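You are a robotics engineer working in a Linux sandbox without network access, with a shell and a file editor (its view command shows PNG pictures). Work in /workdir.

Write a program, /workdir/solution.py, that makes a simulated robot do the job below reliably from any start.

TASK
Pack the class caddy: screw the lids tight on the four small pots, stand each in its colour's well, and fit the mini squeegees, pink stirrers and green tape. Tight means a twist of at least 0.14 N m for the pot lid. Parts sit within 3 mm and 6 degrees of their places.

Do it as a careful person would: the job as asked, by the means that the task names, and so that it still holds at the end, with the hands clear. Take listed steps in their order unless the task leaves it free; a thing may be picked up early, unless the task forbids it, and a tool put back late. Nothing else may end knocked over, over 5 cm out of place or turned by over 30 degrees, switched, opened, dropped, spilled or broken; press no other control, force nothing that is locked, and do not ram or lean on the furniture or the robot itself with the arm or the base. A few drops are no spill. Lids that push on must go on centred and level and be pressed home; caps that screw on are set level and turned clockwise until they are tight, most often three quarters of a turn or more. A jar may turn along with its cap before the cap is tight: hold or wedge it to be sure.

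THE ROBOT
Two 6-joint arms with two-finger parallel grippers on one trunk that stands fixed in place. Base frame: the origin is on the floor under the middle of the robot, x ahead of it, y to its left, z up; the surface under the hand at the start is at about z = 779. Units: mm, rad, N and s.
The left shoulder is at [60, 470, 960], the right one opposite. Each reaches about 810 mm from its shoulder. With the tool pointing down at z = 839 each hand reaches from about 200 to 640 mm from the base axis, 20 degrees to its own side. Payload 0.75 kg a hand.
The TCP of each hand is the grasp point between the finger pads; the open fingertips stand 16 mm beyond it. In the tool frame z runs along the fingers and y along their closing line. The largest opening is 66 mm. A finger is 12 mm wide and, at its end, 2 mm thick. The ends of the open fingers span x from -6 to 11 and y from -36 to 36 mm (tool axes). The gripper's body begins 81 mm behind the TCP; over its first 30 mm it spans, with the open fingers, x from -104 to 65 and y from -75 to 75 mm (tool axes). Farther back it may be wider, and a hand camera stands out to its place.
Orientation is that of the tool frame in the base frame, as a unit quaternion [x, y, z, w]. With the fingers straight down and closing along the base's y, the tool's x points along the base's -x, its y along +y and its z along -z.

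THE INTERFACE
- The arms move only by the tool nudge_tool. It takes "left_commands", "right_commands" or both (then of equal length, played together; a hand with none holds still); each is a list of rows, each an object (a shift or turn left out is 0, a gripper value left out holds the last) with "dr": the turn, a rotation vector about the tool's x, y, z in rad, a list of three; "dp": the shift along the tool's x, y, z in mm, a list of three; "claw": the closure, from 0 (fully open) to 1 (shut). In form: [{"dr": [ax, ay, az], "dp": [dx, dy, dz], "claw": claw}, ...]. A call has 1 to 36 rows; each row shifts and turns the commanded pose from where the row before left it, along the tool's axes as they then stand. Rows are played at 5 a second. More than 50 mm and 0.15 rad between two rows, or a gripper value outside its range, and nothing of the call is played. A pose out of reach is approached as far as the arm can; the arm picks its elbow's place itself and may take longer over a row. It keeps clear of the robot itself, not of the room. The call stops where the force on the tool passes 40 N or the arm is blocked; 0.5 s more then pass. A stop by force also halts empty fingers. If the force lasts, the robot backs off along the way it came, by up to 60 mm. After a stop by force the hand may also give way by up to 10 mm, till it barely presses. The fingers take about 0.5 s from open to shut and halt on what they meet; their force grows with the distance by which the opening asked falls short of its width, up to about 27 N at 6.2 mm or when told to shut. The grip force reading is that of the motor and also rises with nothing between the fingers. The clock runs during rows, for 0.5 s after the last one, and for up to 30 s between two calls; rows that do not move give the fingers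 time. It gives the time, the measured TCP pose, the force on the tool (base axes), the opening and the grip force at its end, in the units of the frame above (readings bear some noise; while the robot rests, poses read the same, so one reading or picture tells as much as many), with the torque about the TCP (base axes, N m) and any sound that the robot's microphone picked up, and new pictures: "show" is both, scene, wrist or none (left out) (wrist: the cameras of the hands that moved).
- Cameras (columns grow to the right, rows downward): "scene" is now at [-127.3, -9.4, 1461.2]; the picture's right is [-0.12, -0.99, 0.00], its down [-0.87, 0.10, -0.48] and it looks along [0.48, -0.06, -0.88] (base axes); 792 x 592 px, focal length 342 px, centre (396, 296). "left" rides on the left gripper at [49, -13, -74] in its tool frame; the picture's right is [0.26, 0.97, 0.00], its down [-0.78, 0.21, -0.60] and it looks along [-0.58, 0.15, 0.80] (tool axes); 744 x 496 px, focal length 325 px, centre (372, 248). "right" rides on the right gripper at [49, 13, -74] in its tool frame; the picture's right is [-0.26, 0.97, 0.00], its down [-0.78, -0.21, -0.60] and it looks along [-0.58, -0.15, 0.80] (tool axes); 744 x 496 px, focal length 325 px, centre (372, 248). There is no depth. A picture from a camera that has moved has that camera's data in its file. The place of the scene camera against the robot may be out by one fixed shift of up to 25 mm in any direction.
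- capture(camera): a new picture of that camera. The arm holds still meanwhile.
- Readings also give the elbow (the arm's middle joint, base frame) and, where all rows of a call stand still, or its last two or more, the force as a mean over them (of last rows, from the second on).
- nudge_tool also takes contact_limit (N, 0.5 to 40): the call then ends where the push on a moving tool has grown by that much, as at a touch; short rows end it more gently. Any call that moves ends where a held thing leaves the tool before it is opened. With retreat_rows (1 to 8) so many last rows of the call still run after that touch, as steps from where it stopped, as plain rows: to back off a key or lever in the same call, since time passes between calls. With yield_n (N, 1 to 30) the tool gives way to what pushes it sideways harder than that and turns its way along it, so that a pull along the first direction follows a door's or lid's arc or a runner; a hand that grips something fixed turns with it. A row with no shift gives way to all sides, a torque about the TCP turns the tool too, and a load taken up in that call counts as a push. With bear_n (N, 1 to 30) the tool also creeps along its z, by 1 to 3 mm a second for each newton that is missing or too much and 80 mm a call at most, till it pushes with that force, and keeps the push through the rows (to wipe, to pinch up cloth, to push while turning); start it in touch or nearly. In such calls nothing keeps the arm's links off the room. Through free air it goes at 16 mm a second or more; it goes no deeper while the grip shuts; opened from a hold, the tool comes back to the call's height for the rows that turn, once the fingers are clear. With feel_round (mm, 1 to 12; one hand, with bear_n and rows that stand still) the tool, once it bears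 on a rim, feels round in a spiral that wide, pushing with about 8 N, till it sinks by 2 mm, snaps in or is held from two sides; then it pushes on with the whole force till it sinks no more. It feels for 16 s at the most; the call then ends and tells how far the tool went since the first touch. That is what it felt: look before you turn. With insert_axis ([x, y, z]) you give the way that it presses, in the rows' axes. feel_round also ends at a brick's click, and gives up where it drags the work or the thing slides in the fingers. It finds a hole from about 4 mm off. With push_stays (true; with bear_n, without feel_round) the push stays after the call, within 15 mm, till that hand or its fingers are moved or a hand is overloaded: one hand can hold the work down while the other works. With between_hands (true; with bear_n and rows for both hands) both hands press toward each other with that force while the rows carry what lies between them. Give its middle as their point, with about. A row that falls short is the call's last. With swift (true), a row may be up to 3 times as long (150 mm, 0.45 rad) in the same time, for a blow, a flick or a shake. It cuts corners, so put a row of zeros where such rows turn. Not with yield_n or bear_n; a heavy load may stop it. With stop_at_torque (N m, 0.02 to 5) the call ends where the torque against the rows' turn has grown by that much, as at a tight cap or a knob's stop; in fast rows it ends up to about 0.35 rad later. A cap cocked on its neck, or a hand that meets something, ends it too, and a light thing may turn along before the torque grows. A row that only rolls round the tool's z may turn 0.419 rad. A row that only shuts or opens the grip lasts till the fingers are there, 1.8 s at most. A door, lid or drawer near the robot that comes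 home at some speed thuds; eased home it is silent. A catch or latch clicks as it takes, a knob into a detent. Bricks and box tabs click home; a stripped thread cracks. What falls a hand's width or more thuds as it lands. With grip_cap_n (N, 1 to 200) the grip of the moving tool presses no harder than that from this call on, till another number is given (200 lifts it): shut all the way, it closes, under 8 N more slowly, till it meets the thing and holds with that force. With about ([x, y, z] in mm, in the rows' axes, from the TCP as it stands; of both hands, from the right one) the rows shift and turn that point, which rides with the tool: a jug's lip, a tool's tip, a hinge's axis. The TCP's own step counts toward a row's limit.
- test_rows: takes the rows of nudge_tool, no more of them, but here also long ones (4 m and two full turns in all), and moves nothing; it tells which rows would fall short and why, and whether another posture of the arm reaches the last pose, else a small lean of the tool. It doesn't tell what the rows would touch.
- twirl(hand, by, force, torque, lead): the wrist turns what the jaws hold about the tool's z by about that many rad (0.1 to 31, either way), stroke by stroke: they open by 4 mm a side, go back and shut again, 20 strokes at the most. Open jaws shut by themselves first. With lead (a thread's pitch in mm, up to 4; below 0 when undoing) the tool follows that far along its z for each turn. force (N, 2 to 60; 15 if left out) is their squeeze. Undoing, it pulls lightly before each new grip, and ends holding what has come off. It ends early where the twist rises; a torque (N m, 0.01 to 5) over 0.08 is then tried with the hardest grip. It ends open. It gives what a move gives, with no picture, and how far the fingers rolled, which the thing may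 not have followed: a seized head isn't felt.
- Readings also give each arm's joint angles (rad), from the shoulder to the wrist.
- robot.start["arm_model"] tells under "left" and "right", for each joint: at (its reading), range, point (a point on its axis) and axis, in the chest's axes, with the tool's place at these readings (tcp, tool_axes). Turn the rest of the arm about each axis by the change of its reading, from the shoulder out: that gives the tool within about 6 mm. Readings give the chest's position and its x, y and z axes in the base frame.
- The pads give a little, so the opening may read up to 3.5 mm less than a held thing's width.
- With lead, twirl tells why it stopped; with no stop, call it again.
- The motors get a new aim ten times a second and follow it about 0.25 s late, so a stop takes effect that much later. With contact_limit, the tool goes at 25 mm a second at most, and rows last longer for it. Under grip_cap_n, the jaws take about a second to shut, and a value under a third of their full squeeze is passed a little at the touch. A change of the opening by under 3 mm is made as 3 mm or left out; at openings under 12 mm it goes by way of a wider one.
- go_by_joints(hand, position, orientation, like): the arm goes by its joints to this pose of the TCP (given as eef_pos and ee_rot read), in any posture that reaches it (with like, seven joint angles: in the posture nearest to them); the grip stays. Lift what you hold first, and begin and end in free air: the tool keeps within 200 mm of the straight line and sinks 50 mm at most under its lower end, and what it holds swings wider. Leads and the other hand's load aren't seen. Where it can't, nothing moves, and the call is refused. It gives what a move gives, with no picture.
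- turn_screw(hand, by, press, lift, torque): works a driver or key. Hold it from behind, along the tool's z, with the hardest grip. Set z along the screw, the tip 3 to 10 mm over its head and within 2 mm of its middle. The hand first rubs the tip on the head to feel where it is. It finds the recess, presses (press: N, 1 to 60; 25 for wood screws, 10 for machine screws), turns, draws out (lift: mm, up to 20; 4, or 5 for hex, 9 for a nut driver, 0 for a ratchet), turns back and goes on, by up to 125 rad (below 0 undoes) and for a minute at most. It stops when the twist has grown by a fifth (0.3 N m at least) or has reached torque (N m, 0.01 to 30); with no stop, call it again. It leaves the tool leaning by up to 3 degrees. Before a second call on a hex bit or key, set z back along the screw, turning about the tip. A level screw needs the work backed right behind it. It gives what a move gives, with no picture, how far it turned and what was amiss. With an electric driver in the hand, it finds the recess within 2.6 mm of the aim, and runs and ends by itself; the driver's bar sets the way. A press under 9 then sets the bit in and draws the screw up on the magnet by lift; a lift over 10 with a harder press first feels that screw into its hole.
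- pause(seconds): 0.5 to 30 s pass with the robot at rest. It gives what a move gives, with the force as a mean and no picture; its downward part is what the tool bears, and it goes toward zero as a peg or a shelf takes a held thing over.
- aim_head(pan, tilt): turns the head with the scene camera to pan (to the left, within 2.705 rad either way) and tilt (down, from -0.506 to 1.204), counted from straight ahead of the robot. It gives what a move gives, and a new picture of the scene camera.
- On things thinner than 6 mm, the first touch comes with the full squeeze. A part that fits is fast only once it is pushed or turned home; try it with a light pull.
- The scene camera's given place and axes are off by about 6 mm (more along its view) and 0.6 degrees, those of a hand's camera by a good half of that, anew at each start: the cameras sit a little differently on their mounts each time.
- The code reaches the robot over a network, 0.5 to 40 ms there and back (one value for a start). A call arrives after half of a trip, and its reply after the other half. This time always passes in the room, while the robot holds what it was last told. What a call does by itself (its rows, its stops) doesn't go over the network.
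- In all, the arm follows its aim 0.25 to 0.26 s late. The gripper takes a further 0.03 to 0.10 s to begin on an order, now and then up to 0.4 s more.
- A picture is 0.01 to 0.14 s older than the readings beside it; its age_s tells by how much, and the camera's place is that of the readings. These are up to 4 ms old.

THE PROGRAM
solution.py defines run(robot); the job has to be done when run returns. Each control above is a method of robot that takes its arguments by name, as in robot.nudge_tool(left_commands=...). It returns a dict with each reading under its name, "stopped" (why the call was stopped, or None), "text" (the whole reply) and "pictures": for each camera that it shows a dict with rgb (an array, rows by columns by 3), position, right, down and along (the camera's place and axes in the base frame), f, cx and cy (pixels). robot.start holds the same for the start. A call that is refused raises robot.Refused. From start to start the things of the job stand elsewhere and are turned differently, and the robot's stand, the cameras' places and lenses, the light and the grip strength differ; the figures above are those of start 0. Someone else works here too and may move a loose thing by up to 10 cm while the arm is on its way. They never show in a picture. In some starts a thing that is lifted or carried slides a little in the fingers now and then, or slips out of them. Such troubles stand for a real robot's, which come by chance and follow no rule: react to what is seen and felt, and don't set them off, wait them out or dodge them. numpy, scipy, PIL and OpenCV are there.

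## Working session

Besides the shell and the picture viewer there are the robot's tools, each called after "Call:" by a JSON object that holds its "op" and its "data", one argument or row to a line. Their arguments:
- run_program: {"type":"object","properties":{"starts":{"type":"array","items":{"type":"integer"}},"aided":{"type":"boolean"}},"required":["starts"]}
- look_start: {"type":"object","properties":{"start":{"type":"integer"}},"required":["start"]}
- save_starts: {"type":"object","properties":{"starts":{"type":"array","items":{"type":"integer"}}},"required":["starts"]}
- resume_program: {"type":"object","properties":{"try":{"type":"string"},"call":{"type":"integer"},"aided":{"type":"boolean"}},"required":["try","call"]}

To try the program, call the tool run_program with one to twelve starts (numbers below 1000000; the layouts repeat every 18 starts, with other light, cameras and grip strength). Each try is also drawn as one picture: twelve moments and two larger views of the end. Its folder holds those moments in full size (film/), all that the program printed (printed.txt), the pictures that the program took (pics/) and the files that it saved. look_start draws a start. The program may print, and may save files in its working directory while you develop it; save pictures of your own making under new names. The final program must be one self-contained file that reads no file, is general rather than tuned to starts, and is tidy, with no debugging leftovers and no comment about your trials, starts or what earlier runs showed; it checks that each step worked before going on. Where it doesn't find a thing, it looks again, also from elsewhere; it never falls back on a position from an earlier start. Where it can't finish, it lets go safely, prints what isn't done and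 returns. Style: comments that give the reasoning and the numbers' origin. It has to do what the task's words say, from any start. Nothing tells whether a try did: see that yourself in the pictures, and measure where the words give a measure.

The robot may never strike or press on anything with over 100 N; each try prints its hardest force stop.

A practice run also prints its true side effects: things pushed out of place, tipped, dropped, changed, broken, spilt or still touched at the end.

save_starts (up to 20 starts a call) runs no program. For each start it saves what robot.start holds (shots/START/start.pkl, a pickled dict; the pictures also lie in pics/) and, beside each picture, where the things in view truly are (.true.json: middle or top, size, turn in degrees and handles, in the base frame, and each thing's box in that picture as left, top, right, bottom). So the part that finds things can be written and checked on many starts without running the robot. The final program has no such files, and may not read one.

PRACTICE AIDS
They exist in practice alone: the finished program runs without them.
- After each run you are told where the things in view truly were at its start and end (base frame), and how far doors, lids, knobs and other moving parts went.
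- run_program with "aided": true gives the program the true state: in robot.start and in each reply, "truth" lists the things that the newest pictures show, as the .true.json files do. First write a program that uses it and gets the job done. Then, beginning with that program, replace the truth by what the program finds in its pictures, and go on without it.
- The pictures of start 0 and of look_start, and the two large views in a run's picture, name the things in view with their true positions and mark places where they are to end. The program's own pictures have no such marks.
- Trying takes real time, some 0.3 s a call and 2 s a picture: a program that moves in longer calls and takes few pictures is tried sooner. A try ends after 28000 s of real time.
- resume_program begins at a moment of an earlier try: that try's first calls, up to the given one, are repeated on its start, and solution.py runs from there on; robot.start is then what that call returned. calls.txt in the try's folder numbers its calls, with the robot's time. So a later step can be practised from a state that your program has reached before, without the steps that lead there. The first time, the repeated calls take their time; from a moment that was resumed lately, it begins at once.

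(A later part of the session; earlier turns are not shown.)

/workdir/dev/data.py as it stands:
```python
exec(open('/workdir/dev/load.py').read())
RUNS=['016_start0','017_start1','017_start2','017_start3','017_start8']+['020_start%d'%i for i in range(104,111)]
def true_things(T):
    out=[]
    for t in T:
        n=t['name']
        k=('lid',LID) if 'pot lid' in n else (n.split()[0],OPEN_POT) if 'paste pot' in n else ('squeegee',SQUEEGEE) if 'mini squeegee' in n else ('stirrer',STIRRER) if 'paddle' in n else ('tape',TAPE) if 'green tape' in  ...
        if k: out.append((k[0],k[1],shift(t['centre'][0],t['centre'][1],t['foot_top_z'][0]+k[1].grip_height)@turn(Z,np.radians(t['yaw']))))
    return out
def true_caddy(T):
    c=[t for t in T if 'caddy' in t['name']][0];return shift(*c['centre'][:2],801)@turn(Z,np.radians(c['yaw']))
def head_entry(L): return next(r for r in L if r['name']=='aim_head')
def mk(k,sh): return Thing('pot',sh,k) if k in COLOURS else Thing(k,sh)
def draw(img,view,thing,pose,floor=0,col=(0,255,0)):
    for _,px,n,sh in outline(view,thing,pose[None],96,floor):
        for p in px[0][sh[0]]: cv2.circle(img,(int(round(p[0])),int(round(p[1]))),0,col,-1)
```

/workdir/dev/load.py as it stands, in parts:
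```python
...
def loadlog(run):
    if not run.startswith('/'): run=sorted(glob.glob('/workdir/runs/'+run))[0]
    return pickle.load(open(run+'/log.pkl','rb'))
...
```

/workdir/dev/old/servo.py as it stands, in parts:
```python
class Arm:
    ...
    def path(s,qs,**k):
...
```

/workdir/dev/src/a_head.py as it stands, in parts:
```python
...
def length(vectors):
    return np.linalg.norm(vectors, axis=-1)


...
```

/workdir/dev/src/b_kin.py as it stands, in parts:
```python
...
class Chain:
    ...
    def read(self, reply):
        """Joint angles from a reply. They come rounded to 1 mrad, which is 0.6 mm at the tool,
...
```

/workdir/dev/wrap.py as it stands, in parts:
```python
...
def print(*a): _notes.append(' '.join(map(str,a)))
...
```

```bash
cd /workdir; cat > /tmp/t3.py <<'EOF'
exec(open('/workdir/dev/data.py').read())
key={'lid':'pot lid','squeegee':'mini sq','stirrer':'paddle','tape':'green tape'}
for run in sorted(glob.glob('/workdir/runs/0[23]*')):
    if not os.path.exists(run+'/log.pkl'): continue
    txt=open(run+'/notes.txt').read() if os.path.exists(run+'/notes.txt') else open(run+'/printed.txt').read()
    if 'held thing left' not in txt: continue
    L=loadlog(run)
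    for i,r in enumerate(L):
        if 'held thing left' in (r.get('stopped') or '') and 'world' in r:
            side='left' if '(left' in r['stopped'] else 'right';h=[x for x in r['world']['things'] if x[4] is not None]
            if not h: continue
            k=key.get(h[0][0]) or h[0][1]+' paste';p=np.array(r[side+'_eef_pos']);p0=np.array(next(x for x in L[i-1::-1] if 'time' in x and side+'_eef_pos' in x)[side+'_eef_pos'])
            res=[]
            for x in L[i],next((x for x in L[i:] if x['name']=='aim_head'),L[-1]):
                ts=[t for t in x.get('truth',[]) if k in t['name']];t=min(ts,key=lambda t:length(np.array(t['centre'][:2])-p[:2])) if ts else None
                res.append(t and (np.array(t['centre']).astype(int).tolist(),t['tilt']))
            g=next(j for j in range(i,0,-1) if not any(x[4] is not None for x in L[j]['world']['things']))
            print(run[14:],i,k,p0.round(),p.round(),'held %.0fs'%(r['time']-next(x for x in L[g::-1] if 'time' in x)['time']),[s for s in r['stack'][-7:-3]],res)
EOF
python3 /tmp/t3.py
```

```text
025_start20 414 white paste [355. -30. 885.] [469. -10. 894.] held 4s ['attempt', 'pack', 'run', 'travel'] [([405, -20, 797], 0), ([405, -20, 797], 0)]
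032_start24 572 paddle [350.  -1. 912.] [374.  -3. 914.] held 4s ['run', 'goes_in', 'aim', 'travel'] [([335, 30, 781], 90), ([335, 30, 781], 90)]
033_start19 1949 white paste [ 331. -245.  855.] [ 467. -257.  859.] held 5s ['shut', 'prepare', 'put_down', 'travel'] [([428, -249, 826], 0), ([428, -249, 826], 0)]
033_start22 732 blue paste [387. 103. 819.] [377.  87. 969.] held 3s ['shut', 'prepare', 'put_down', 'travel'] [([374, 106, 797], 0), ([374, 106, 797], 0)]
034_start19 447 yellow paste [326. -26. 883.] [426. -38. 885.] held 4s ['run', 'goes_in', 'aim', 'travel'] [([361, -14, 797], 0), ([361, -14, 797], 0)]
034_start24 95 red paste [341. 224. 842.] [346. 210. 855.] held 38s ['attempt', 'shut', 'tighten', 'travel'] [([347, 220, 797], 0), ([347, 220, 797], 0)]
034_start24 712 paddle [345.  78. 802.] [346.  80. 821.] held 1s ['__init__', 'bring', 'pick', 'slide'] [([378, 81, 781], 90), ([378, 81, 781], 90)]
036_start24 78 mini sq [ 360. -129.  953.] [ 360. -128.  816.] held 12s ['__init__', 'bring', 'put_down', 'travel'] [([336, -162, 783], 87), ([336, -162, 783], 87)]
037_start20 106 red paste [414.  43. 841.] [347.  -2. 938.] held 37s ['shut', 'tighten', 'travel', 'follow'] [([373, -9, 797], 0), ([373, -9, 797], 0)]
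```

```bash
cd /workdir; wc -l dev/src/*.py; cat dev/mk.sh; cat dev/src/a_head.py dev/src/b_kin.py dev/src/c_arm.py
```

```text
   110 dev/src/a_head.py
   102 dev/src/b_kin.py
   115 dev/src/c_arm.py
    95 dev/src/d_shapes.py
   193 dev/src/e_view.py
    79 dev/src/f_sight.py
   271 dev/src/g_world.py
    84 dev/src/h_calib.py
   144 dev/src/i_survey.py
   164 dev/src/j_plan.py
   212 dev/src/k_hands.py
   200 dev/src/l_pack.py
   206 dev/src/m_lids.py
    91 dev/src/n_job.py
  2066 total
cd /workdir; cat dev/src/*.py dev/wrap.py "$@" > solution.py; python3 -c "import solution"
"""Pack the class caddy with two arms.

Lengths are in mm and angles in rad. A pose is a 4 x 4 matrix; arrays of poses broadcast.
"""
import copy
import itertools
from collections import Counter
from contextlib import suppress
from functools import partial

import cv2
import numpy as np
from scipy.optimize import least_squares
from scipy.spatial import Delaunay
from scipy.spatial.transform import Rotation


class Setback(Exception):
    """A step did not work out; looking again and trying anew may help."""


# ---------------------------------------------------------------------------------------------
# Poses
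# ---------------------------------------------------------------------------------------------

X, Y, Z = 0, 1, 2


def shift(x=0.0, y=0.0, z=0.0):
    xyz = np.stack(np.broadcast_arrays(x, y, z), -1)
    pose = np.tile(np.eye(4), xyz.shape[:-1] + (1, 1))
    pose[..., :3, 3] = xyz
    return pose


def turn(axis, angle):
    i, j = (axis + 1) % 3, (axis + 2) % 3
    pose = np.tile(np.eye(4), np.shape(angle) + (1, 1))
    pose[..., i, i] = pose[..., j, j] = np.cos(angle)
    pose[..., j, i], pose[..., i, j] = np.sin(angle), -np.sin(angle)
    return pose


def frame(position, axes):
    pose = np.eye(4)
    pose[:3, :3], pose[:3, 3] = axes, position
    return pose


def step_pose(step):
    """The pose for a step of six numbers: a shift and a rotation vector."""
    return frame(step[:3], cv2.Rodrigues(np.array(step[3:], float))[0])


def step_between(start, end):
    """The step, in the axes of start, that leads from one pose to the other."""
    pose = inverse(start) @ end
    return np.concatenate([pose[..., :3, 3], Rotation.from_matrix(pose[..., :3, :3]).as_rotvec()], -1)


def inverse(pose):
    return np.linalg.inv(pose)


def origin(pose):
    return pose[..., :3, 3]


def carry(pose, points):
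    """Points (n x 3) given in the frame of the pose(s), seen from the outer frame."""
    return points @ np.swapaxes(pose[..., :3, :3], -1, -2) + pose[..., None, :3, 3]


def yaw_of(pose):
    return np.arctan2(pose[..., Y, X], pose[..., X, X])


def tilt_of(pose):
    return np.arccos(np.clip(pose[..., Z, Z], -1, 1))


def length(vectors):
    return np.linalg.norm(vectors, axis=-1)


def unit(vectors):
    return vectors / np.maximum(length(vectors), 1e-9)[..., None]


def apart(a, b):
    """Distance between two poses along the table."""
    return length(origin(a)[..., :2] - origin(b)[..., :2])


def grid(xs, ys, pitch):
    """Shifts that cover a rectangle."""
    x, y = np.meshgrid(np.arange(xs[0], xs[1] + 0.01, pitch), np.arange(ys[0], ys[1] + 0.01, pitch))
    return shift(x.ravel(), y.ravel())


def combine(outer, inner):
    """Every pose of one array after every pose of another."""
    return (outer[:, None] @ inner).reshape(-1, 4, 4)


def spins(count):
    return turn(Z, np.arange(count) * 2 * np.pi / count)


DOWN = turn(Y, np.pi)  # the tool with its fingers straight down


# ---------------------------------------------------------------------------------------------
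# Kinematics
# ---------------------------------------------------------------------------------------------

# Links as robot.start["arm_model"] gives them; the upper arm is cranked by 59.55 mm.
CRANK, UPPER_ARM, FOREARM, HAND = 59.55, 300.0, 300.0, 199.7
UPPER_SPAN, CRANK_ANGLE = np.hypot(CRANK, UPPER_ARM), np.arctan2(CRANK, UPPER_ARM)
WAIST, SHOULDER, ELBOW, SWIVEL, WRIST, ROLL = range(6)
# The joints' ranges, less a margin. The elbow and the wrist stay 0.2 rad short of
# straight: there the robot, which is sent poses and not angles, could choose another posture.
JOINT_MIN = np.array([-2.9, -1.7, CRANK_ANGLE + 0.2, -2.9, 0.2, -3.0])
JOINT_MAX = np.array([2.9, 1.18, 3.0, 2.9, 2.15, 3.0])
SPARE = np.array([0.04, 0.04, 0.14, 0.04, 0.04, 0.04])  # kept by plans for later corrections: 6 mm of reach
# How far a real arm is expected to differ from its model, after the task's figures: the place
# (3) and tilt (2) of its stand, its joints' zeros (6), its camera's place (3) and turn (3).
ERROR_SPREAD = np.array([8, 8, 12] + [0.01] * 2 + [0.05] * 6 + [2.5, 2.5, 6] + [0.005] * 3)


def tool_reading(reply, side):
    return frame(reply[side + "_eef_pos"], Rotation.from_quat(reply[side + "_ee_rot"]).as_matrix())


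def camera_reading(picture):
    axes = np.transpose([picture["right"], picture["down"], picture["along"]])
    return frame(picture["position"], Rotation.from_matrix(axes).as_matrix())


class Chain:
    """One arm's geometry, both as the robot believes it and as calibrated."""

    def __init__(self, side, start):
        model = start["arm_model"][side]
        self.side = side
        self.shoulder = np.round(np.add(start["chest position"], model["point"][1]))
        handed = np.sign(model["axis"][0][Z])  # the left arm counts its turning joints the other way
        self.signs = np.array([handed, 1, 1, handed, 1, handed])
        self.given_mount = inverse(tool_reading(start, side)) @ camera_reading(start["pictures"][side])
        self.set_errors(np.zeros(len(ERROR_SPREAD)))

    def set_errors(self, errors):
        self.errors = errors
        self.stand = step_pose(np.r_[self.shoulder + errors[:3], errors[3:5], 0])
        self.zeros = errors[5:11]
        self.mount = self.given_mount @ step_pose(errors[11:])

    @staticmethod
    def links(q):
        """Frames of the elbow and of the tool, from the shoulder."""
        q = np.moveaxis(q, -1, 0)
        elbow = turn(Z, q[WAIST]) @ turn(Y, q[SHOULDER]) @ shift(CRANK, 0, UPPER_ARM) @ turn(Y, q[ELBOW])
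        wrist = elbow @ shift(z=FOREARM) @ turn(Z, q[SWIVEL]) @ turn(Y, q[WRIST])
        return elbow, wrist @ turn(Z, q[ROLL]) @ shift(z=HAND)

    def believed(self, q):
        return shift(*self.shoulder) @ self.links(q)[1]

    def elbow(self, q):
        return self.stand @ self.links(q + self.zeros)[0]

    def tool(self, q):
        return self.stand @ self.links(q + self.zeros)[1]

    def camera(self, q):
        return self.tool(q) @ self.mount

    def jacobian(self, q):
        """The tool's step, in its own axes, for each rad of each joint (6 x 6)."""
        return step_between(self.believed(q), self.believed(q + 1e-5 * np.eye(6))).T / 1e-5

    def read(self, reply):
        """Joint angles from a reply. They come rounded to 1 mrad, which is 0.6 mm at the tool,
        so they are blended with the pose reading; each weighs by the inverse of its rounding."""
        q = np.delete(reply[self.side + "_joint angles"], 2) * self.signs
        weights = np.array([10, 10, 10, 1500, 1500, 1500])
        rows = np.vstack([self.jacobian(q) * weights[:, None], 3000 * np.eye(6)])
        misfit = step_between(self.believed(q), tool_reading(reply, self.side)) * weights
        return q + np.linalg.lstsq(rows, np.r_[misfit, np.zeros(6)], rcond=None)[0]

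    def solve(self, pose, pull_in=False):
        """Joint readings that put the real tool at the pose(s); NaN where there are none.
        With pull_in, a pose that is too far out is brought in level toward the shoulder."""
        pose = inverse(self.stand) @ pose
        wrist = origin(pose) - HAND * pose[..., :3, Z]
        out, up = length(wrist[..., :2]), wrist[..., Z]
        straight, bent = UPPER_SPAN ** 2 + FOREARM ** 2, 2 * UPPER_SPAN * FOREARM
        if pull_in:
            reach = straight + bent * np.cos(JOINT_MIN[ELBOW] - CRANK_ANGLE + self.zeros[ELBOW] + SPARE[ELBOW])
            out = np.minimum(out, np.sqrt(np.maximum(reach - up ** 2, 1.0)))
        bend = np.arccos(np.clip((out ** 2 + up ** 2 - straight) / bent, -1, 1))
        rise = np.arctan2(out, up) - np.arctan2(FOREARM * np.sin(bend), UPPER_SPAN + FOREARM * np.cos(bend))
        waist = np.arctan2(wrist[..., Y], wrist[..., X])
        rest = turn(Y, -rise - bend) @ turn(Z, -waist) @ pose
        q = np.stack([waist, rise - CRANK_ANGLE, bend + CRANK_ANGLE,
                      np.arctan2(rest[..., Y, Z], rest[..., X, Z]), tilt_of(rest),
                      np.arctan2(rest[..., Z, Y], -rest[..., Z, X])], -1) - self.zeros
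        return np.where(np.all((q >= JOINT_MIN) & (q <= JOINT_MAX), -1, keepdims=True), q, np.nan)


def reached(q):
    return ~np.isnan(q[..., 0])


# ---------------------------------------------------------------------------------------------
# Driving an arm
# ---------------------------------------------------------------------------------------------

OPEN = 66.0
ROW_SHIFT, ROW_TURN, ROW_ROLL, CALL_ROWS = 45.0, 0.14, 0.4, 36  # just inside nudge_tool's limits
GENTLE = 0.35  # the share of these limits at which a hand moves close to things
# A joint sags under weight and stops short by friction, so its aim must lead it (rad). Both are
# measured in free air: upright (first row), and what is added for each rad of the shoulder's lean.
SAG = np.array([[0, -12.7, -7.5, 0, 0, 0], [0, -14.2, 0, 0, 0, 0]]) / 1000
FRICTION = np.array([[2.4, 10.7, 8.5, 3.2, 4, 2.4], [0, 7.5, 0, 0, 0, 0]]) / 1000
STIFFNESS = np.array([150, 230, 230, 60, 100, 10])  # N m per rad of lead, from the torque readings


class Halted(Setback):
    """The robot ended a move by itself."""


class Arm(Chain):
    """Moves in joint space, since that is where friction and the arm's errors are simple."""

    def __init__(self, robot, side):
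        super().__init__(side, robot.start)
        self.robot = robot
        self.load = None  # the thing in the fingers
        self.take_in(robot.start)
        self.aim_from_here()

    def take_in(self, reply):
        self.reply = reply
        self.q = self.read(reply)
        self.width = reply[self.side + "_width"]

    @property
    def pose(self):
        return self.tool(self.q)

    def lead(self, q, way):
        """For joints that are falling (way -1), at rest (0) or rising (1)."""
        return np.dot([1, q[SHOULDER]], SAG + way * FRICTION)

    def aim_from_here(self):
        self.aim, self.aim_q = tool_reading(self.reply, self.side), self.q.copy()

    def agree_on_aim(self):
        """Rows count from the robot's own aim, which it never tells. go_by_joints sets it outright."""
        aim_q = self.q + self.lead(self.q, 0)
        aim = self.believed(aim_q)
        self.take_in(self.robot.go_by_joints(hand=self.side, position=origin(aim).tolist(),
                                             orientation=Rotation.from_matrix(aim[:3, :3]).as_quat().tolist(),
                                             like=self.reply[self.side + "_joint angles"]))
        self.aim, self.aim_q = aim, aim_q

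    def play(self, rows):
        for first in range(0, len(rows), CALL_ROWS):
            self.take_in(self.robot.nudge_tool(**{self.side + "_commands": rows[first:first + CALL_ROWS]}))
            if self.reply["stopped"] or "out of reach" in self.reply["text"]:
                self.aim_from_here()  # near enough to back off by
                raise Halted(self.reply["stopped"] or f"the {self.side} hand fell short of its aim")

    def send(self, aims, pace=1.0):
        """Lead the motors' aim through these joint angles."""
        rows = []
        for aim_q in aims:
            only_roll = np.abs(aim_q - self.aim_q)[:ROLL].max() < 1e-9
            limits = pace * np.array([ROW_SHIFT, ROW_ROLL if only_roll else ROW_TURN])
            for count in itertools.count(1):
                poses = self.believed(np.linspace(self.aim_q, aim_q, count + 1))
                if np.all(length(step_between(poses[:-1], poses[1:]).reshape(-1, 2, 3)) <= limits):
                    break
            for pose in poses[1:]:
                # The robot rounds each row; doing so here keeps both counts of the aim the same.
                step = step_between(self.aim, pose)
                rows.append({"dp": step[:3].round(1).tolist(), "dr": step[3:].round(4).tolist()})
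                self.aim = self.aim @ step_pose(rows[-1]["dp"] + rows[-1]["dr"])
            self.aim_q = aim_q
        self.play(rows + [{}] * (len(rows) > 2))  # after a longer move the arm needs a row to come to rest

    def follow(self, path, pace=1.0):
        """Take the joints along a path, each aim leading its joint in the way that it is going."""
        at, lead, aims = self.q, self.aim_q - self.q, []
        for q in path:
            moves = np.abs(q - at) > 0.0007  # half a motor's count
            at, lead = np.where(moves, q, at), np.where(moves, self.lead(q, np.sign(q - at)), lead)
            aims.append(at + lead)
        self.send(aims, pace)

    def slide(self, pose):
        """Move the tool along a straight line. It ends about a mm astray, differently each time."""
        start = self.pose
        step = step_between(start, pose)
        count = int(max(length(step[:3]) / ROW_SHIFT, length(step[3:]) / ROW_TURN) / GENTLE) + 1
        path = self.solve(np.array([start @ step_pose(step * (i + 1) / count) for i in range(count)]))
        if not reached(path).all():
            raise Setback(f"the {self.side} arm does not reach there")
        self.follow(path)

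    def settle(self, pose, within, tries=4):
        """Slide to a pose, and again while the tool is farther from it than this (in x, y and z)."""
        for _ in range(tries):
            self.slide(pose)
            if length((origin(self.pose) - origin(pose)) / within) < 1:
                break

    def relax(self):
        """Stop pressing, so that the arm does not jump when it lets go of something."""
        self.send([self.q + self.lead(self.q, 0)])

    def holds(self, shape):
        return abs(self.width - shape.width + 1.2) < 3  # the pads give by about 1.2 mm

    def grip(self, width):
        self.play([{"claw": float(np.clip(1 - width / OPEN, 0, 1))}, {}])
```

```bash
cd /workdir; cat dev/src/d_shapes.py dev/src/e_view.py dev/src/f_sight.py
```

```text
# ---------------------------------------------------------------------------------------------
# The things, as measured in close pictures
# ---------------------------------------------------------------------------------------------

TABLE = 779.0
COLOURS = ("red", "yellow", "white", "blue")

# The caddy's frame lies in the middle of its top, x from the red well to the blue, y to the back.
CADDY_SIZE = np.array([250.0, 125.0, 22.0])
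CADDY_TOP = TABLE + CADDY_SIZE[Z]
WELLS = {colour: (x, -28.0) for colour, x in zip(COLOURS, (-90.0, -30.0, 30.0, 90.0))}
RING_RADIUS = 28.0  # outer edge of the painted ring round a well
SLOTS = {"squeegee": [(-95.0, 38.0), (-45.0, 38.0)], "stirrer": [(68.0, 38.0), (103.0, 38.0)]}
SLOT_SIZE = {"squeegee": (37.0, 5.7), "stirrer": (8.7, 4.7)}
PEG, PEG_RADIUS, PEG_HEIGHT = (15.0, 38.0), 12.0, 20.0
HOLE_DEPTH = 15.0

# The drying block's frame is in the middle of its top too, x from the squeegees to the stirrers.
BLOCK_SIZE = np.array([104.0, 90.0, 29.0])
BLOCK_SLOTS = {"squeegee": [(-24.0, -25.0), (-24.0, 25.0)], "stirrer": [(33.0, -25.0), (33.0, 25.0)]}
BLOCK_DEPTH = 24.0


def circle(radius, z, count=48):
    angles = np.linspace(0, 2 * np.pi, count, endpoint=False)
    return np.stack([radius * np.cos(angles), radius * np.sin(angles), np.full(count, z)], 1)


def drum(radius, low, high, chamfer=0.0):
    ends = [circle(radius - chamfer, low), circle(radius - chamfer, high)] if chamfer else []
    return np.vstack([circle(radius, low + chamfer), circle(radius, high - chamfer)] + ends)


def slab(*levels):
    """A flat convex part from its (width, thickness, height) at several levels."""
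    return np.array([[x * width / 2, y * thickness / 2, z] for width, thickness, z in levels
                     for x in (-1, 1) for y in (-1, 1)])


class Box:
    """An obstacle: a box whose upright edges may be rounded, up to a cylinder."""

    def __init__(self, pose, low, high, rounded=False):
        self.into = inverse(pose @ shift(*np.add(low, high) / 2))
        self.half, self.top = np.subtract(high, low) / 2, (pose @ shift(*high))[Z, 3]
        self.radius = min(self.half[:2]) if rounded else 0.0

    def distance(self, points):
        beyond = np.abs(points @ self.into[:3, :3].T + self.into[:3, 3]) - self.half
        x, y, z = beyond[..., X] + self.radius, beyond[..., Y] + self.radius, beyond[..., Z]
        side = np.hypot(np.maximum(x, 0), np.maximum(y, 0)) + np.minimum(np.maximum(x, y), 0) - self.radius
        return np.hypot(np.maximum(side, 0), np.maximum(z, 0)) + np.minimum(np.maximum(side, z), 0)


class Shape:
    """A thing's form as convex parts, given upright from its foot. Its own frame is at the
    height where it is gripped, and x is the way across which it is gripped."""

    def __init__(self, parts, grip_height, is_round, lying_tilt=np.pi / 2):
        self.parts = [part - [0, 0, grip_height] for part in parts]
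        self.points = np.vstack(self.parts)
        self.grip_height, self.is_round = grip_height, is_round
        self.width = 2 * self.points[:, X].max()
        self.middle = shift(*(self.points.min(0) + self.points.max(0)) / 2)
        self.upright, self.lying = self.resting(np.eye(4)), self.resting(turn(X, lying_tilt))
        self.alike = spins(24 if is_round else 2)  # turns that leave it looking the same

    def boxes(self, pose):
        return [Box(pose, part.min(0), part.max(0), self.is_round) for part in self.parts]

    def foot(self, pose):
        """Height of the lowest point."""
        return carry(pose, self.points)[..., Z].min(-1)

    def resting(self, attitude):
        """The attitude (a turn), set down on the table with its middle over the origin."""
        centred = attitude @ inverse(self.middle)
        return shift(z=TABLE - self.foot(centred)) @ centred


LID = Shape([drum(22.7, 0, 12, 0.8)], 6, True)
OPEN_POT = Shape([drum(22, 0, 27, 1.5), drum(20.25, 26, 36)], 17, True)
SHUT_POT = Shape([drum(22, 0, 27, 1.5), drum(22.7, 27, 39, 0.8)], 33, True)
TAPE = Shape([drum(20.6, 0, 15)], 7.5, True)
CADDY = Shape([slab((*CADDY_SIZE[:2], 0), CADDY_SIZE)], CADDY_SIZE[Z], False)
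PEG_SHAPE = Shape([drum(PEG_RADIUS, 0, PEG_HEIGHT)], 10, True)
# Lying, a squeegee rests on its blade's end and its thicker handle, 0.06 rad off level.
SQUEEGEE = Shape([slab((34, 1.2, 0), (36, 4.3, 5), (36, 4.3, 39)),
                  slab((33.4, 6.2, 39), (35.4, 6.2, 40), (33.4, 8.2, 40), (35.4, 6.2, 51), (33.4, 8.2, 51), (33.4, 6.2, 52))],
                 45, False, np.pi / 2 - 0.06)
STIRRER = Shape([slab((7.85, 3.8, 0), (7.85, 3.8, 53.2)),
                 slab(*[(width, 3.8, z) for width, z in ((7.85, 52.2), (15.6, 60.2), (15.6, 78.8), (14.4, 81.2),
                                                         (11, 83.2), (6, 84.5), (0.5, 85))])], 69, False)


# ---------------------------------------------------------------------------------------------
# Pictures
# ---------------------------------------------------------------------------------------------

# A pixel's tone is three log ratios: blue to red, green to both of these, and its brightness to
# the table's. The table's wood also serves as the white balance. These are bounds on the tones.
WOOD, WOOD_BOUNDS = np.array([-0.5, 0, 0]), np.array([(-0.95, -0.12, 4.45), (-0.3, 0.1, 5.5)])
TONES = {"red": ((-9, -9, -9), (-0.6, -0.2, -0.25)), "yellow": ((-9, 0.13, -9), (-0.42, 9, 9)),
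         "white": ((-0.32, -0.1, -0.2), (0.05, 0.1, 9)), "blue": ((0.04, -0.12, -0.7), (9, 0.14, 9)),
         "lid": ((-0.7, -0.14, -9), (0.35, 0.12, -0.38)), "tape": ((-0.55, 0.14, -9), (0.15, 9, 9)),
         "squeegee": ((0.1, 0.14, -9), (9, 9, 9)), "stirrer": ((-0.95, -9, -0.95), (0, -0.11, 9))}
WORK_AREA = np.array([450, 0, TABLE, 360])  # a disc of table within reach: its middle and radius


def finger_wedges(width):
    """Hulls of the two fingers as their camera sees them, in the tool frame."""
    sections = [((-3, 10), 2.5, 16.5), ((-13, 31), 24, -55)]  # span in x, thickness, z
    return [np.array([[x, side * (width / 2 + y), z] for span, thickness, z in sections
                      for x in span for y in (0, thickness)]) for side in (-1, 1)]


class View:
    """A picture with the pose of its camera, and a mask of what is hidden in it."""

    def __init__(self, picture, camera):
        self.rgb = picture["rgb"]
        self.colour = cv2.GaussianBlur(self.rgb.astype(np.float32), (0, 0), 0.6)
        self.focal = picture["f"]
        self.centre = np.array([picture["cx"], picture["cy"]]) - 0.5  # pixels count from their middles
        self.hidden = np.zeros(self.rgb.shape[:2], np.uint8)
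        self.camera = camera
        red, green, blue = np.moveaxis(np.log(self.colour + 12), -1, 0)  # 12 keeps grain out of the darks
        tone = np.dstack([blue - red, green - (red + blue) / 2, (red + green + blue) / 3])
        probes = np.mgrid[:tone.shape[1]:4, :tone.shape[0]:4].reshape(2, -1).T
        places, tones = self.at_height(probes, TABLE), tone[probes[:, 1], probes[:, 0]]
        is_wood = np.all((tones > WOOD_BOUNDS[0]) & (tones < WOOD_BOUNDS[1]), 1)
        is_wood &= length(places - WORK_AREA[:3]) < WORK_AREA[3]
        cast = np.median(tones[is_wood] if is_wood.any() else WOOD_BOUNDS, 0) - WOOD
        unclipped = np.clip((255 - self.colour.max(-1, keepdims=True)) / 50, [0, 0, 1], 1)  # glare has no cast
        self.tone = tone - cast * unclipped
        self.likenesses = {}

    def likeness(self, name):
        """For each pixel, from 0 to 1, whether it has this colour."""
        if name not in self.likenesses:
            low, high = TONES[name]
            inside = np.minimum(self.tone - low, high - self.tone) / [0.12, 0.08, 0.3]
            self.likenesses[name] = np.clip(0.5 + inside.min(-1), 0, 1).astype(np.float32)
        return self.likenesses[name]

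    def project(self, points, pose=np.eye(4)):
        seen = carry(inverse(self.camera) @ pose, points)
        return seen[..., :2] / np.maximum(seen[..., 2:], 1.0) * self.focal + self.centre

    def at_height(self, pixels, z):
        rays = np.insert((pixels - self.centre) / self.focal, 2, 1.0, -1) @ self.camera[:3, :3].T
        return origin(self.camera) + rays * (z - self.camera[Z, 3]) / np.minimum(rays[..., 2:], -1e-3)

    def hull(self, points, pose=np.eye(4)):
        return cv2.convexHull(np.clip(self.project(points, pose), -4000, 4000).round().astype(np.int32))

    def hide(self, points, pose, margin=3):
        hull = self.hull(points, pose)
        cv2.fillConvexPoly(self.hidden, hull, 1)
        cv2.polylines(self.hidden, [hull], True, 1, 2 * margin)

    def without(self, things, margin=3):
        """The same view with these things hidden too."""
        view = copy.copy(self)
        view.hidden = self.hidden.copy()
        for thing in things:
            points = carry(thing.pose, thing.shape.points)
            view.hide(np.maximum(points, [-np.inf, -np.inf, thing.floor()]), np.eye(4), margin)
        return view

    def shows(self, pixels):
        rows, columns = self.hidden.shape
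        inside = np.all((pixels > 3) & (pixels < [columns - 4, rows - 4]), -1)
        return inside & (sample(self.hidden, pixels, cv2.INTER_NEAREST) == 0)


def hand_view(arm):
    view = View(arm.robot.capture(camera=arm.side)["pictures"][arm.side], arm.camera(arm.q))
    for wedge in finger_wedges(arm.width):
        view.hide(wedge, arm.pose)
    view.hidden[int(0.8 * len(view.hidden)):] = 1  # the fingers' roots fill the lowest fifth
    return view


def sample(image, pixels, method=cv2.INTER_LINEAR):
    rows = pixels.astype(np.float32).reshape(-1, pixels.shape[-2], 2)
    values = [cv2.remap(image, batch, None, method, borderMode=cv2.BORDER_REPLICATE)
              for batch in np.array_split(rows, len(rows) // 30000 + 1)]  # remap takes 32767 rows at most
    return np.concatenate(values).reshape(pixels.shape[:-1] + image.shape[2:])


def strongest_step(image, pixels, normals, span, contrast):
    """Search across an outline for the edge: where it is, to a part of a pixel, and how strong.
    contrast rates the colour steps (inside less outside) along each line of search."""
    offsets = np.arange(-span - 1, span + 1.01, 0.5)
    profile = sample(image, pixels[:, None] + offsets[:, None] * normals[:, None])
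    score = contrast(profile[:, :-2] - profile[:, 2:])
    best, each = np.argmax(score[:, 1:-1], 1) + 1, np.arange(len(pixels))
    before, peak, after = score[each, best - 1], score[each, best], score[each, best + 1]
    offset = offsets[best + 1] + 0.25 * (before - after) / np.minimum(before - 2 * peak + after, -1e-6)
    is_peak = (peak >= before) & (peak >= after)
    return pixels + np.where(is_peak, offset, 0)[:, None] * normals, np.where(is_peak, peak, 0)


class Fit:
    """A model's pose, fitted to edges in a view. find_edges(pose, span) gives the model's points
    in view, the edges found for them, the normals there and the weights (0: no edge). spread says
    how far the pose may differ from the guess, as a step in the guess's axes."""

    def __init__(self, view, guess, spread, find_edges, spans, start=None):
        pose = guess if start is None else start
        prior = np.diag(1 / np.square(spread))
        self.support, self.count, self.information = 0.0, 0, np.zeros((6, 6))
        nudges = np.array([step_pose(step) for step in 1e-4 * np.eye(6)])
        for span in spans:
            points, edges, normals, weights = find_edges(pose, span)
            if np.count_nonzero(weights) < 8:
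                self.support, self.count = 0.0, 0
                break
            for _ in range(4):
                misfit = np.sum((view.project(points, pose) - edges) * normals, -1)
                slope = (np.sum((view.project(points, pose @ nudges) - edges) * normals, -1) - misfit).T / 1e-4
                # Cauchy weights shed edges that belong to something else.
                trust = weights / (1 + (misfit / (0.25 * span)) ** 2) / max(0.25 * span, 1.0) ** 2
                self.information = slope.T @ (trust[:, None] * slope)
                pull = slope.T @ (trust * misfit) + prior @ step_between(guess, pose)
                pose = pose @ step_pose(-np.linalg.solve(self.information + prior, pull))
            self.count = np.count_nonzero((weights > 0) & (np.abs(misfit) < 1.0))
            self.support = self.count / len(points)
        self.pose = pose


# ---------------------------------------------------------------------------------------------
# Seeing the caddy
# ---------------------------------------------------------------------------------------------

# The way that red, green and blue change from the wood to each painted ring, and to a dark slot.
RING_STEPS = unit(np.array([[-0.15, -0.9, -0.3], [0.3, 0.55, 0.1], [0.3, 0.6, 1.1], [-0.3, 0.3, 1.1]]))
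SLOT_STEP = unit(np.array([-1.0, -1.0, -0.8]))


def caddy_marks():
    """Points along the edges on the caddy's top, with outward normals and colour steps.
    The top's own outline is wood against wood, so it has no step (zero)."""
    marks = []
    for (x, y), step in zip(WELLS.values(), RING_STEPS):
        marks += [(RING_RADIUS * normal + [x, y, 0], normal, step) for normal in circle(1, 0)]
    oblongs = [(centre, SLOT_SIZE[kind], SLOT_STEP) for kind in SLOTS for centre in SLOTS[kind]]
    for centre, size, step in oblongs + [((0, 0), CADDY_SIZE, np.zeros(3))]:
        for along, side in itertools.product((X, Y), (-1, 1)):
            normal, half = side * np.eye(3)[1 - along], size[along] / 2 - 1.2  # keep off the corners
            middle = np.r_[centre, 0] + normal * size[1 - along] / 2
            marks += [(middle + offset * np.eye(3)[along], normal, step)
                      for offset in np.linspace(-half, half, int(3 * np.sqrt(size[along]) if step.any() else size[along] / 8))]
    return [np.array(column) for column in zip(*marks)]


MARKS, MARK_NORMALS, MARK_STEPS = caddy_marks()
PAINTED = MARK_STEPS.any(1)


def best_caddy_pose(view, poses, use=PAINTED):
    """Of many poses, the one at which the rings and slots stand out most from the wood."""
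    tone = cv2.GaussianBlur(np.log(view.colour + 12), (0, 0), 1.2)
    scores = []
    for batch in np.array_split(poses, len(poses) // 500 + 1):
        inner, outer = (view.project((MARKS + side * 2.2 * MARK_NORMALS)[use], batch) for side in (-1, 1))
        steps = np.sum((sample(tone, inner) - sample(tone, outer)) * MARK_STEPS[use], -1)
        scores.append(np.sum(np.clip(steps, -0.4, 0.4) * view.shows(inner), -1))
    return poses[np.argmax(np.concatenate(scores))]


def fit_caddy(view, guess, spread, start=None, spans=(8, 6, 4, 3, 2, 2), weights=np.ones(len(MARKS))):
    def find_edges(pose, span):
        pixels = view.project(MARKS, pose)
        along = unit(view.project(MARKS + 0.1 * np.cross(MARK_NORMALS, [0, 0, 1]), pose) - pixels)
        normals = np.stack([along[:, 1], -along[:, 0]], 1)
        use = view.shows(pixels) & (weights > 0) & (PAINTED | (span <= 3))  # the outline is easily confused
        if not use.any():
            return MARKS[use], pixels[use], normals[use], weights[use]
        edges, strength = strongest_step(
            view.colour, pixels[use], normals[use], span,
            lambda steps: np.where(PAINTED[use, None], np.sum(steps * MARK_STEPS[use, None], -1), length(steps)))
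        return MARKS[use], edges, normals[use], weights[use] * (strength > 6)  # 6 is above the grain

    return Fit(view, guess, np.array(spread, float), find_edges, spans, start)


# ---------------------------------------------------------------------------------------------
# Seeing the loose things
# ---------------------------------------------------------------------------------------------

def outline(view, thing, poses, count, floor):
    """For each part of a thing: points spread evenly along its outline in the view, their pixels,
    the outward normals, and which of them show (those below floor are inside a holder)."""
    directions = circle(1, 0, count)[:, :2].T
    extents = [view.project(part, poses) @ directions for part in thing.shape.parts]
    for part, extent, tone in zip(thing.shape.parts, extents, thing.tones):
        corners = part[np.argmax(extent, -2)]
        sides = np.diff(view.project(np.concatenate([corners, corners[:, :1]], 1), poses), axis=1)
        ends = np.cumsum(length(sides), 1)
        along = ends[:, -1:] * (np.arange(count) + 0.5) / count
        side = np.arange(len(poses))[:, None], np.sum(ends[:, None] < along[..., None], -1)
        share = ((ends[side] - along) / np.maximum(length(sides)[side], 1e-9))[..., None]
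        points = share * corners[side] + (1 - share) * np.roll(corners, -1, 1)[side]
        pixels = view.project(points, poses)
        shows = view.shows(pixels) & (carry(poses, points)[..., Z] > floor)
        for other in extents:
            if other is not extent and tone != "lid":  # a lid stands out against its pot too
                shows &= np.any(pixels @ directions > other.max(1)[:, None], -1)
        yield points, pixels, unit(sides[side])[..., ::-1] * [1, -1], shows


def match(view, thing, poses, floor=0.0):
    """How well a thing would fit at each pose, up to 1: its colour just inside its outline and
    not just outside. The worst half of the outline counts again, as the corner of something large
    fits on one half only."""
    halves = np.array([np.roll(np.arange(24) < 12, first) for first in range(24)], float)
    scores = [np.zeros(0)]
    for batch in (poses[first:first + 1000] for first in range(0, len(poses), 1000)):
        offset = np.maximum(2 * view.focal / length(origin(batch) - origin(view.camera)), 1.6)[:, None, None]
        parts = []
        for tone, (_, pixels, normals, shows) in zip(thing.tones, outline(view, thing, batch, 24, floor)):
            inner, outer = (sample(view.likeness(tone), pixels + k * offset * normals) for k in (-1, 1.3))
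            by_half = (((inner - outer) * shows) @ halves + 0.3) / (shows @ halves + 1)  # unseen: a weak fit
            parts.append((by_half.mean(1) + by_half.min(1)) / 2)
        scores.append(np.mean(parts, 0))
    return np.concatenate(scores)


def worth_matching(view, thing, poses):
    """A quick test for many poses: is the thing's colour there at all?"""
    top = thing.shape.parts[-1]
    probes = 0.7 * top[::len(top) // 8] + 0.3 * top.mean(0)
    return sample(view.likeness(thing.tones[-1]), view.project(probes, poses)).mean(1) > 0.3


def fit_thing(view, thing, guess, spread, start=None, floor=0.0, spans=(9, 6, 4, 3, 2, 2)):
    # The colour's own step says precisely where an edge is, and the likeness that it is the right one.
    images = [np.dstack([view.colour, cv2.GaussianBlur(view.likeness(tone), (0, 0), 1.5)]) for tone in thing.tones]

    def contrast(steps):
        return length(steps[..., :3]) * np.sqrt(np.clip(4 * steps[..., 3], 0, 1))

    def find_edges(pose, span):
        found = []
        for image, part in zip(images, outline(view, thing, pose[None], 96, floor)):
            points, pixels, normals, shows = (column[0] for column in part)
            edges, strength = strongest_step(image, pixels, normals, span, contrast)
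            found.append([column[shows] for column in (points, edges, normals, 1.0 * (strength > 3))])
        return [np.concatenate(column) for column in zip(*found)]

    return Fit(view, guess, np.array(spread, float), find_edges, spans, start)


TABLE_GRID = grid((180, 760), (-560, 560), 4)  # all of the table that the arms can reach


def find_caddy(view):
    """The caddy anywhere on the table: likely places of its yellow ring, then any turn about those."""
    places = TABLE_GRID @ shift(z=CADDY_TOP)
    ring, beyond = (sample(view.likeness("yellow"), view.project(circle(radius, 0, 16), places)).mean(1)
                    for radius in (RING_RADIUS - 3, RING_RADIUS + 6))
    poses = combine(places[np.argsort(beyond - ring)[:60]], spins(180)) @ inverse(shift(*WELLS["yellow"]))
    return best_caddy_pose(view, poses)
```

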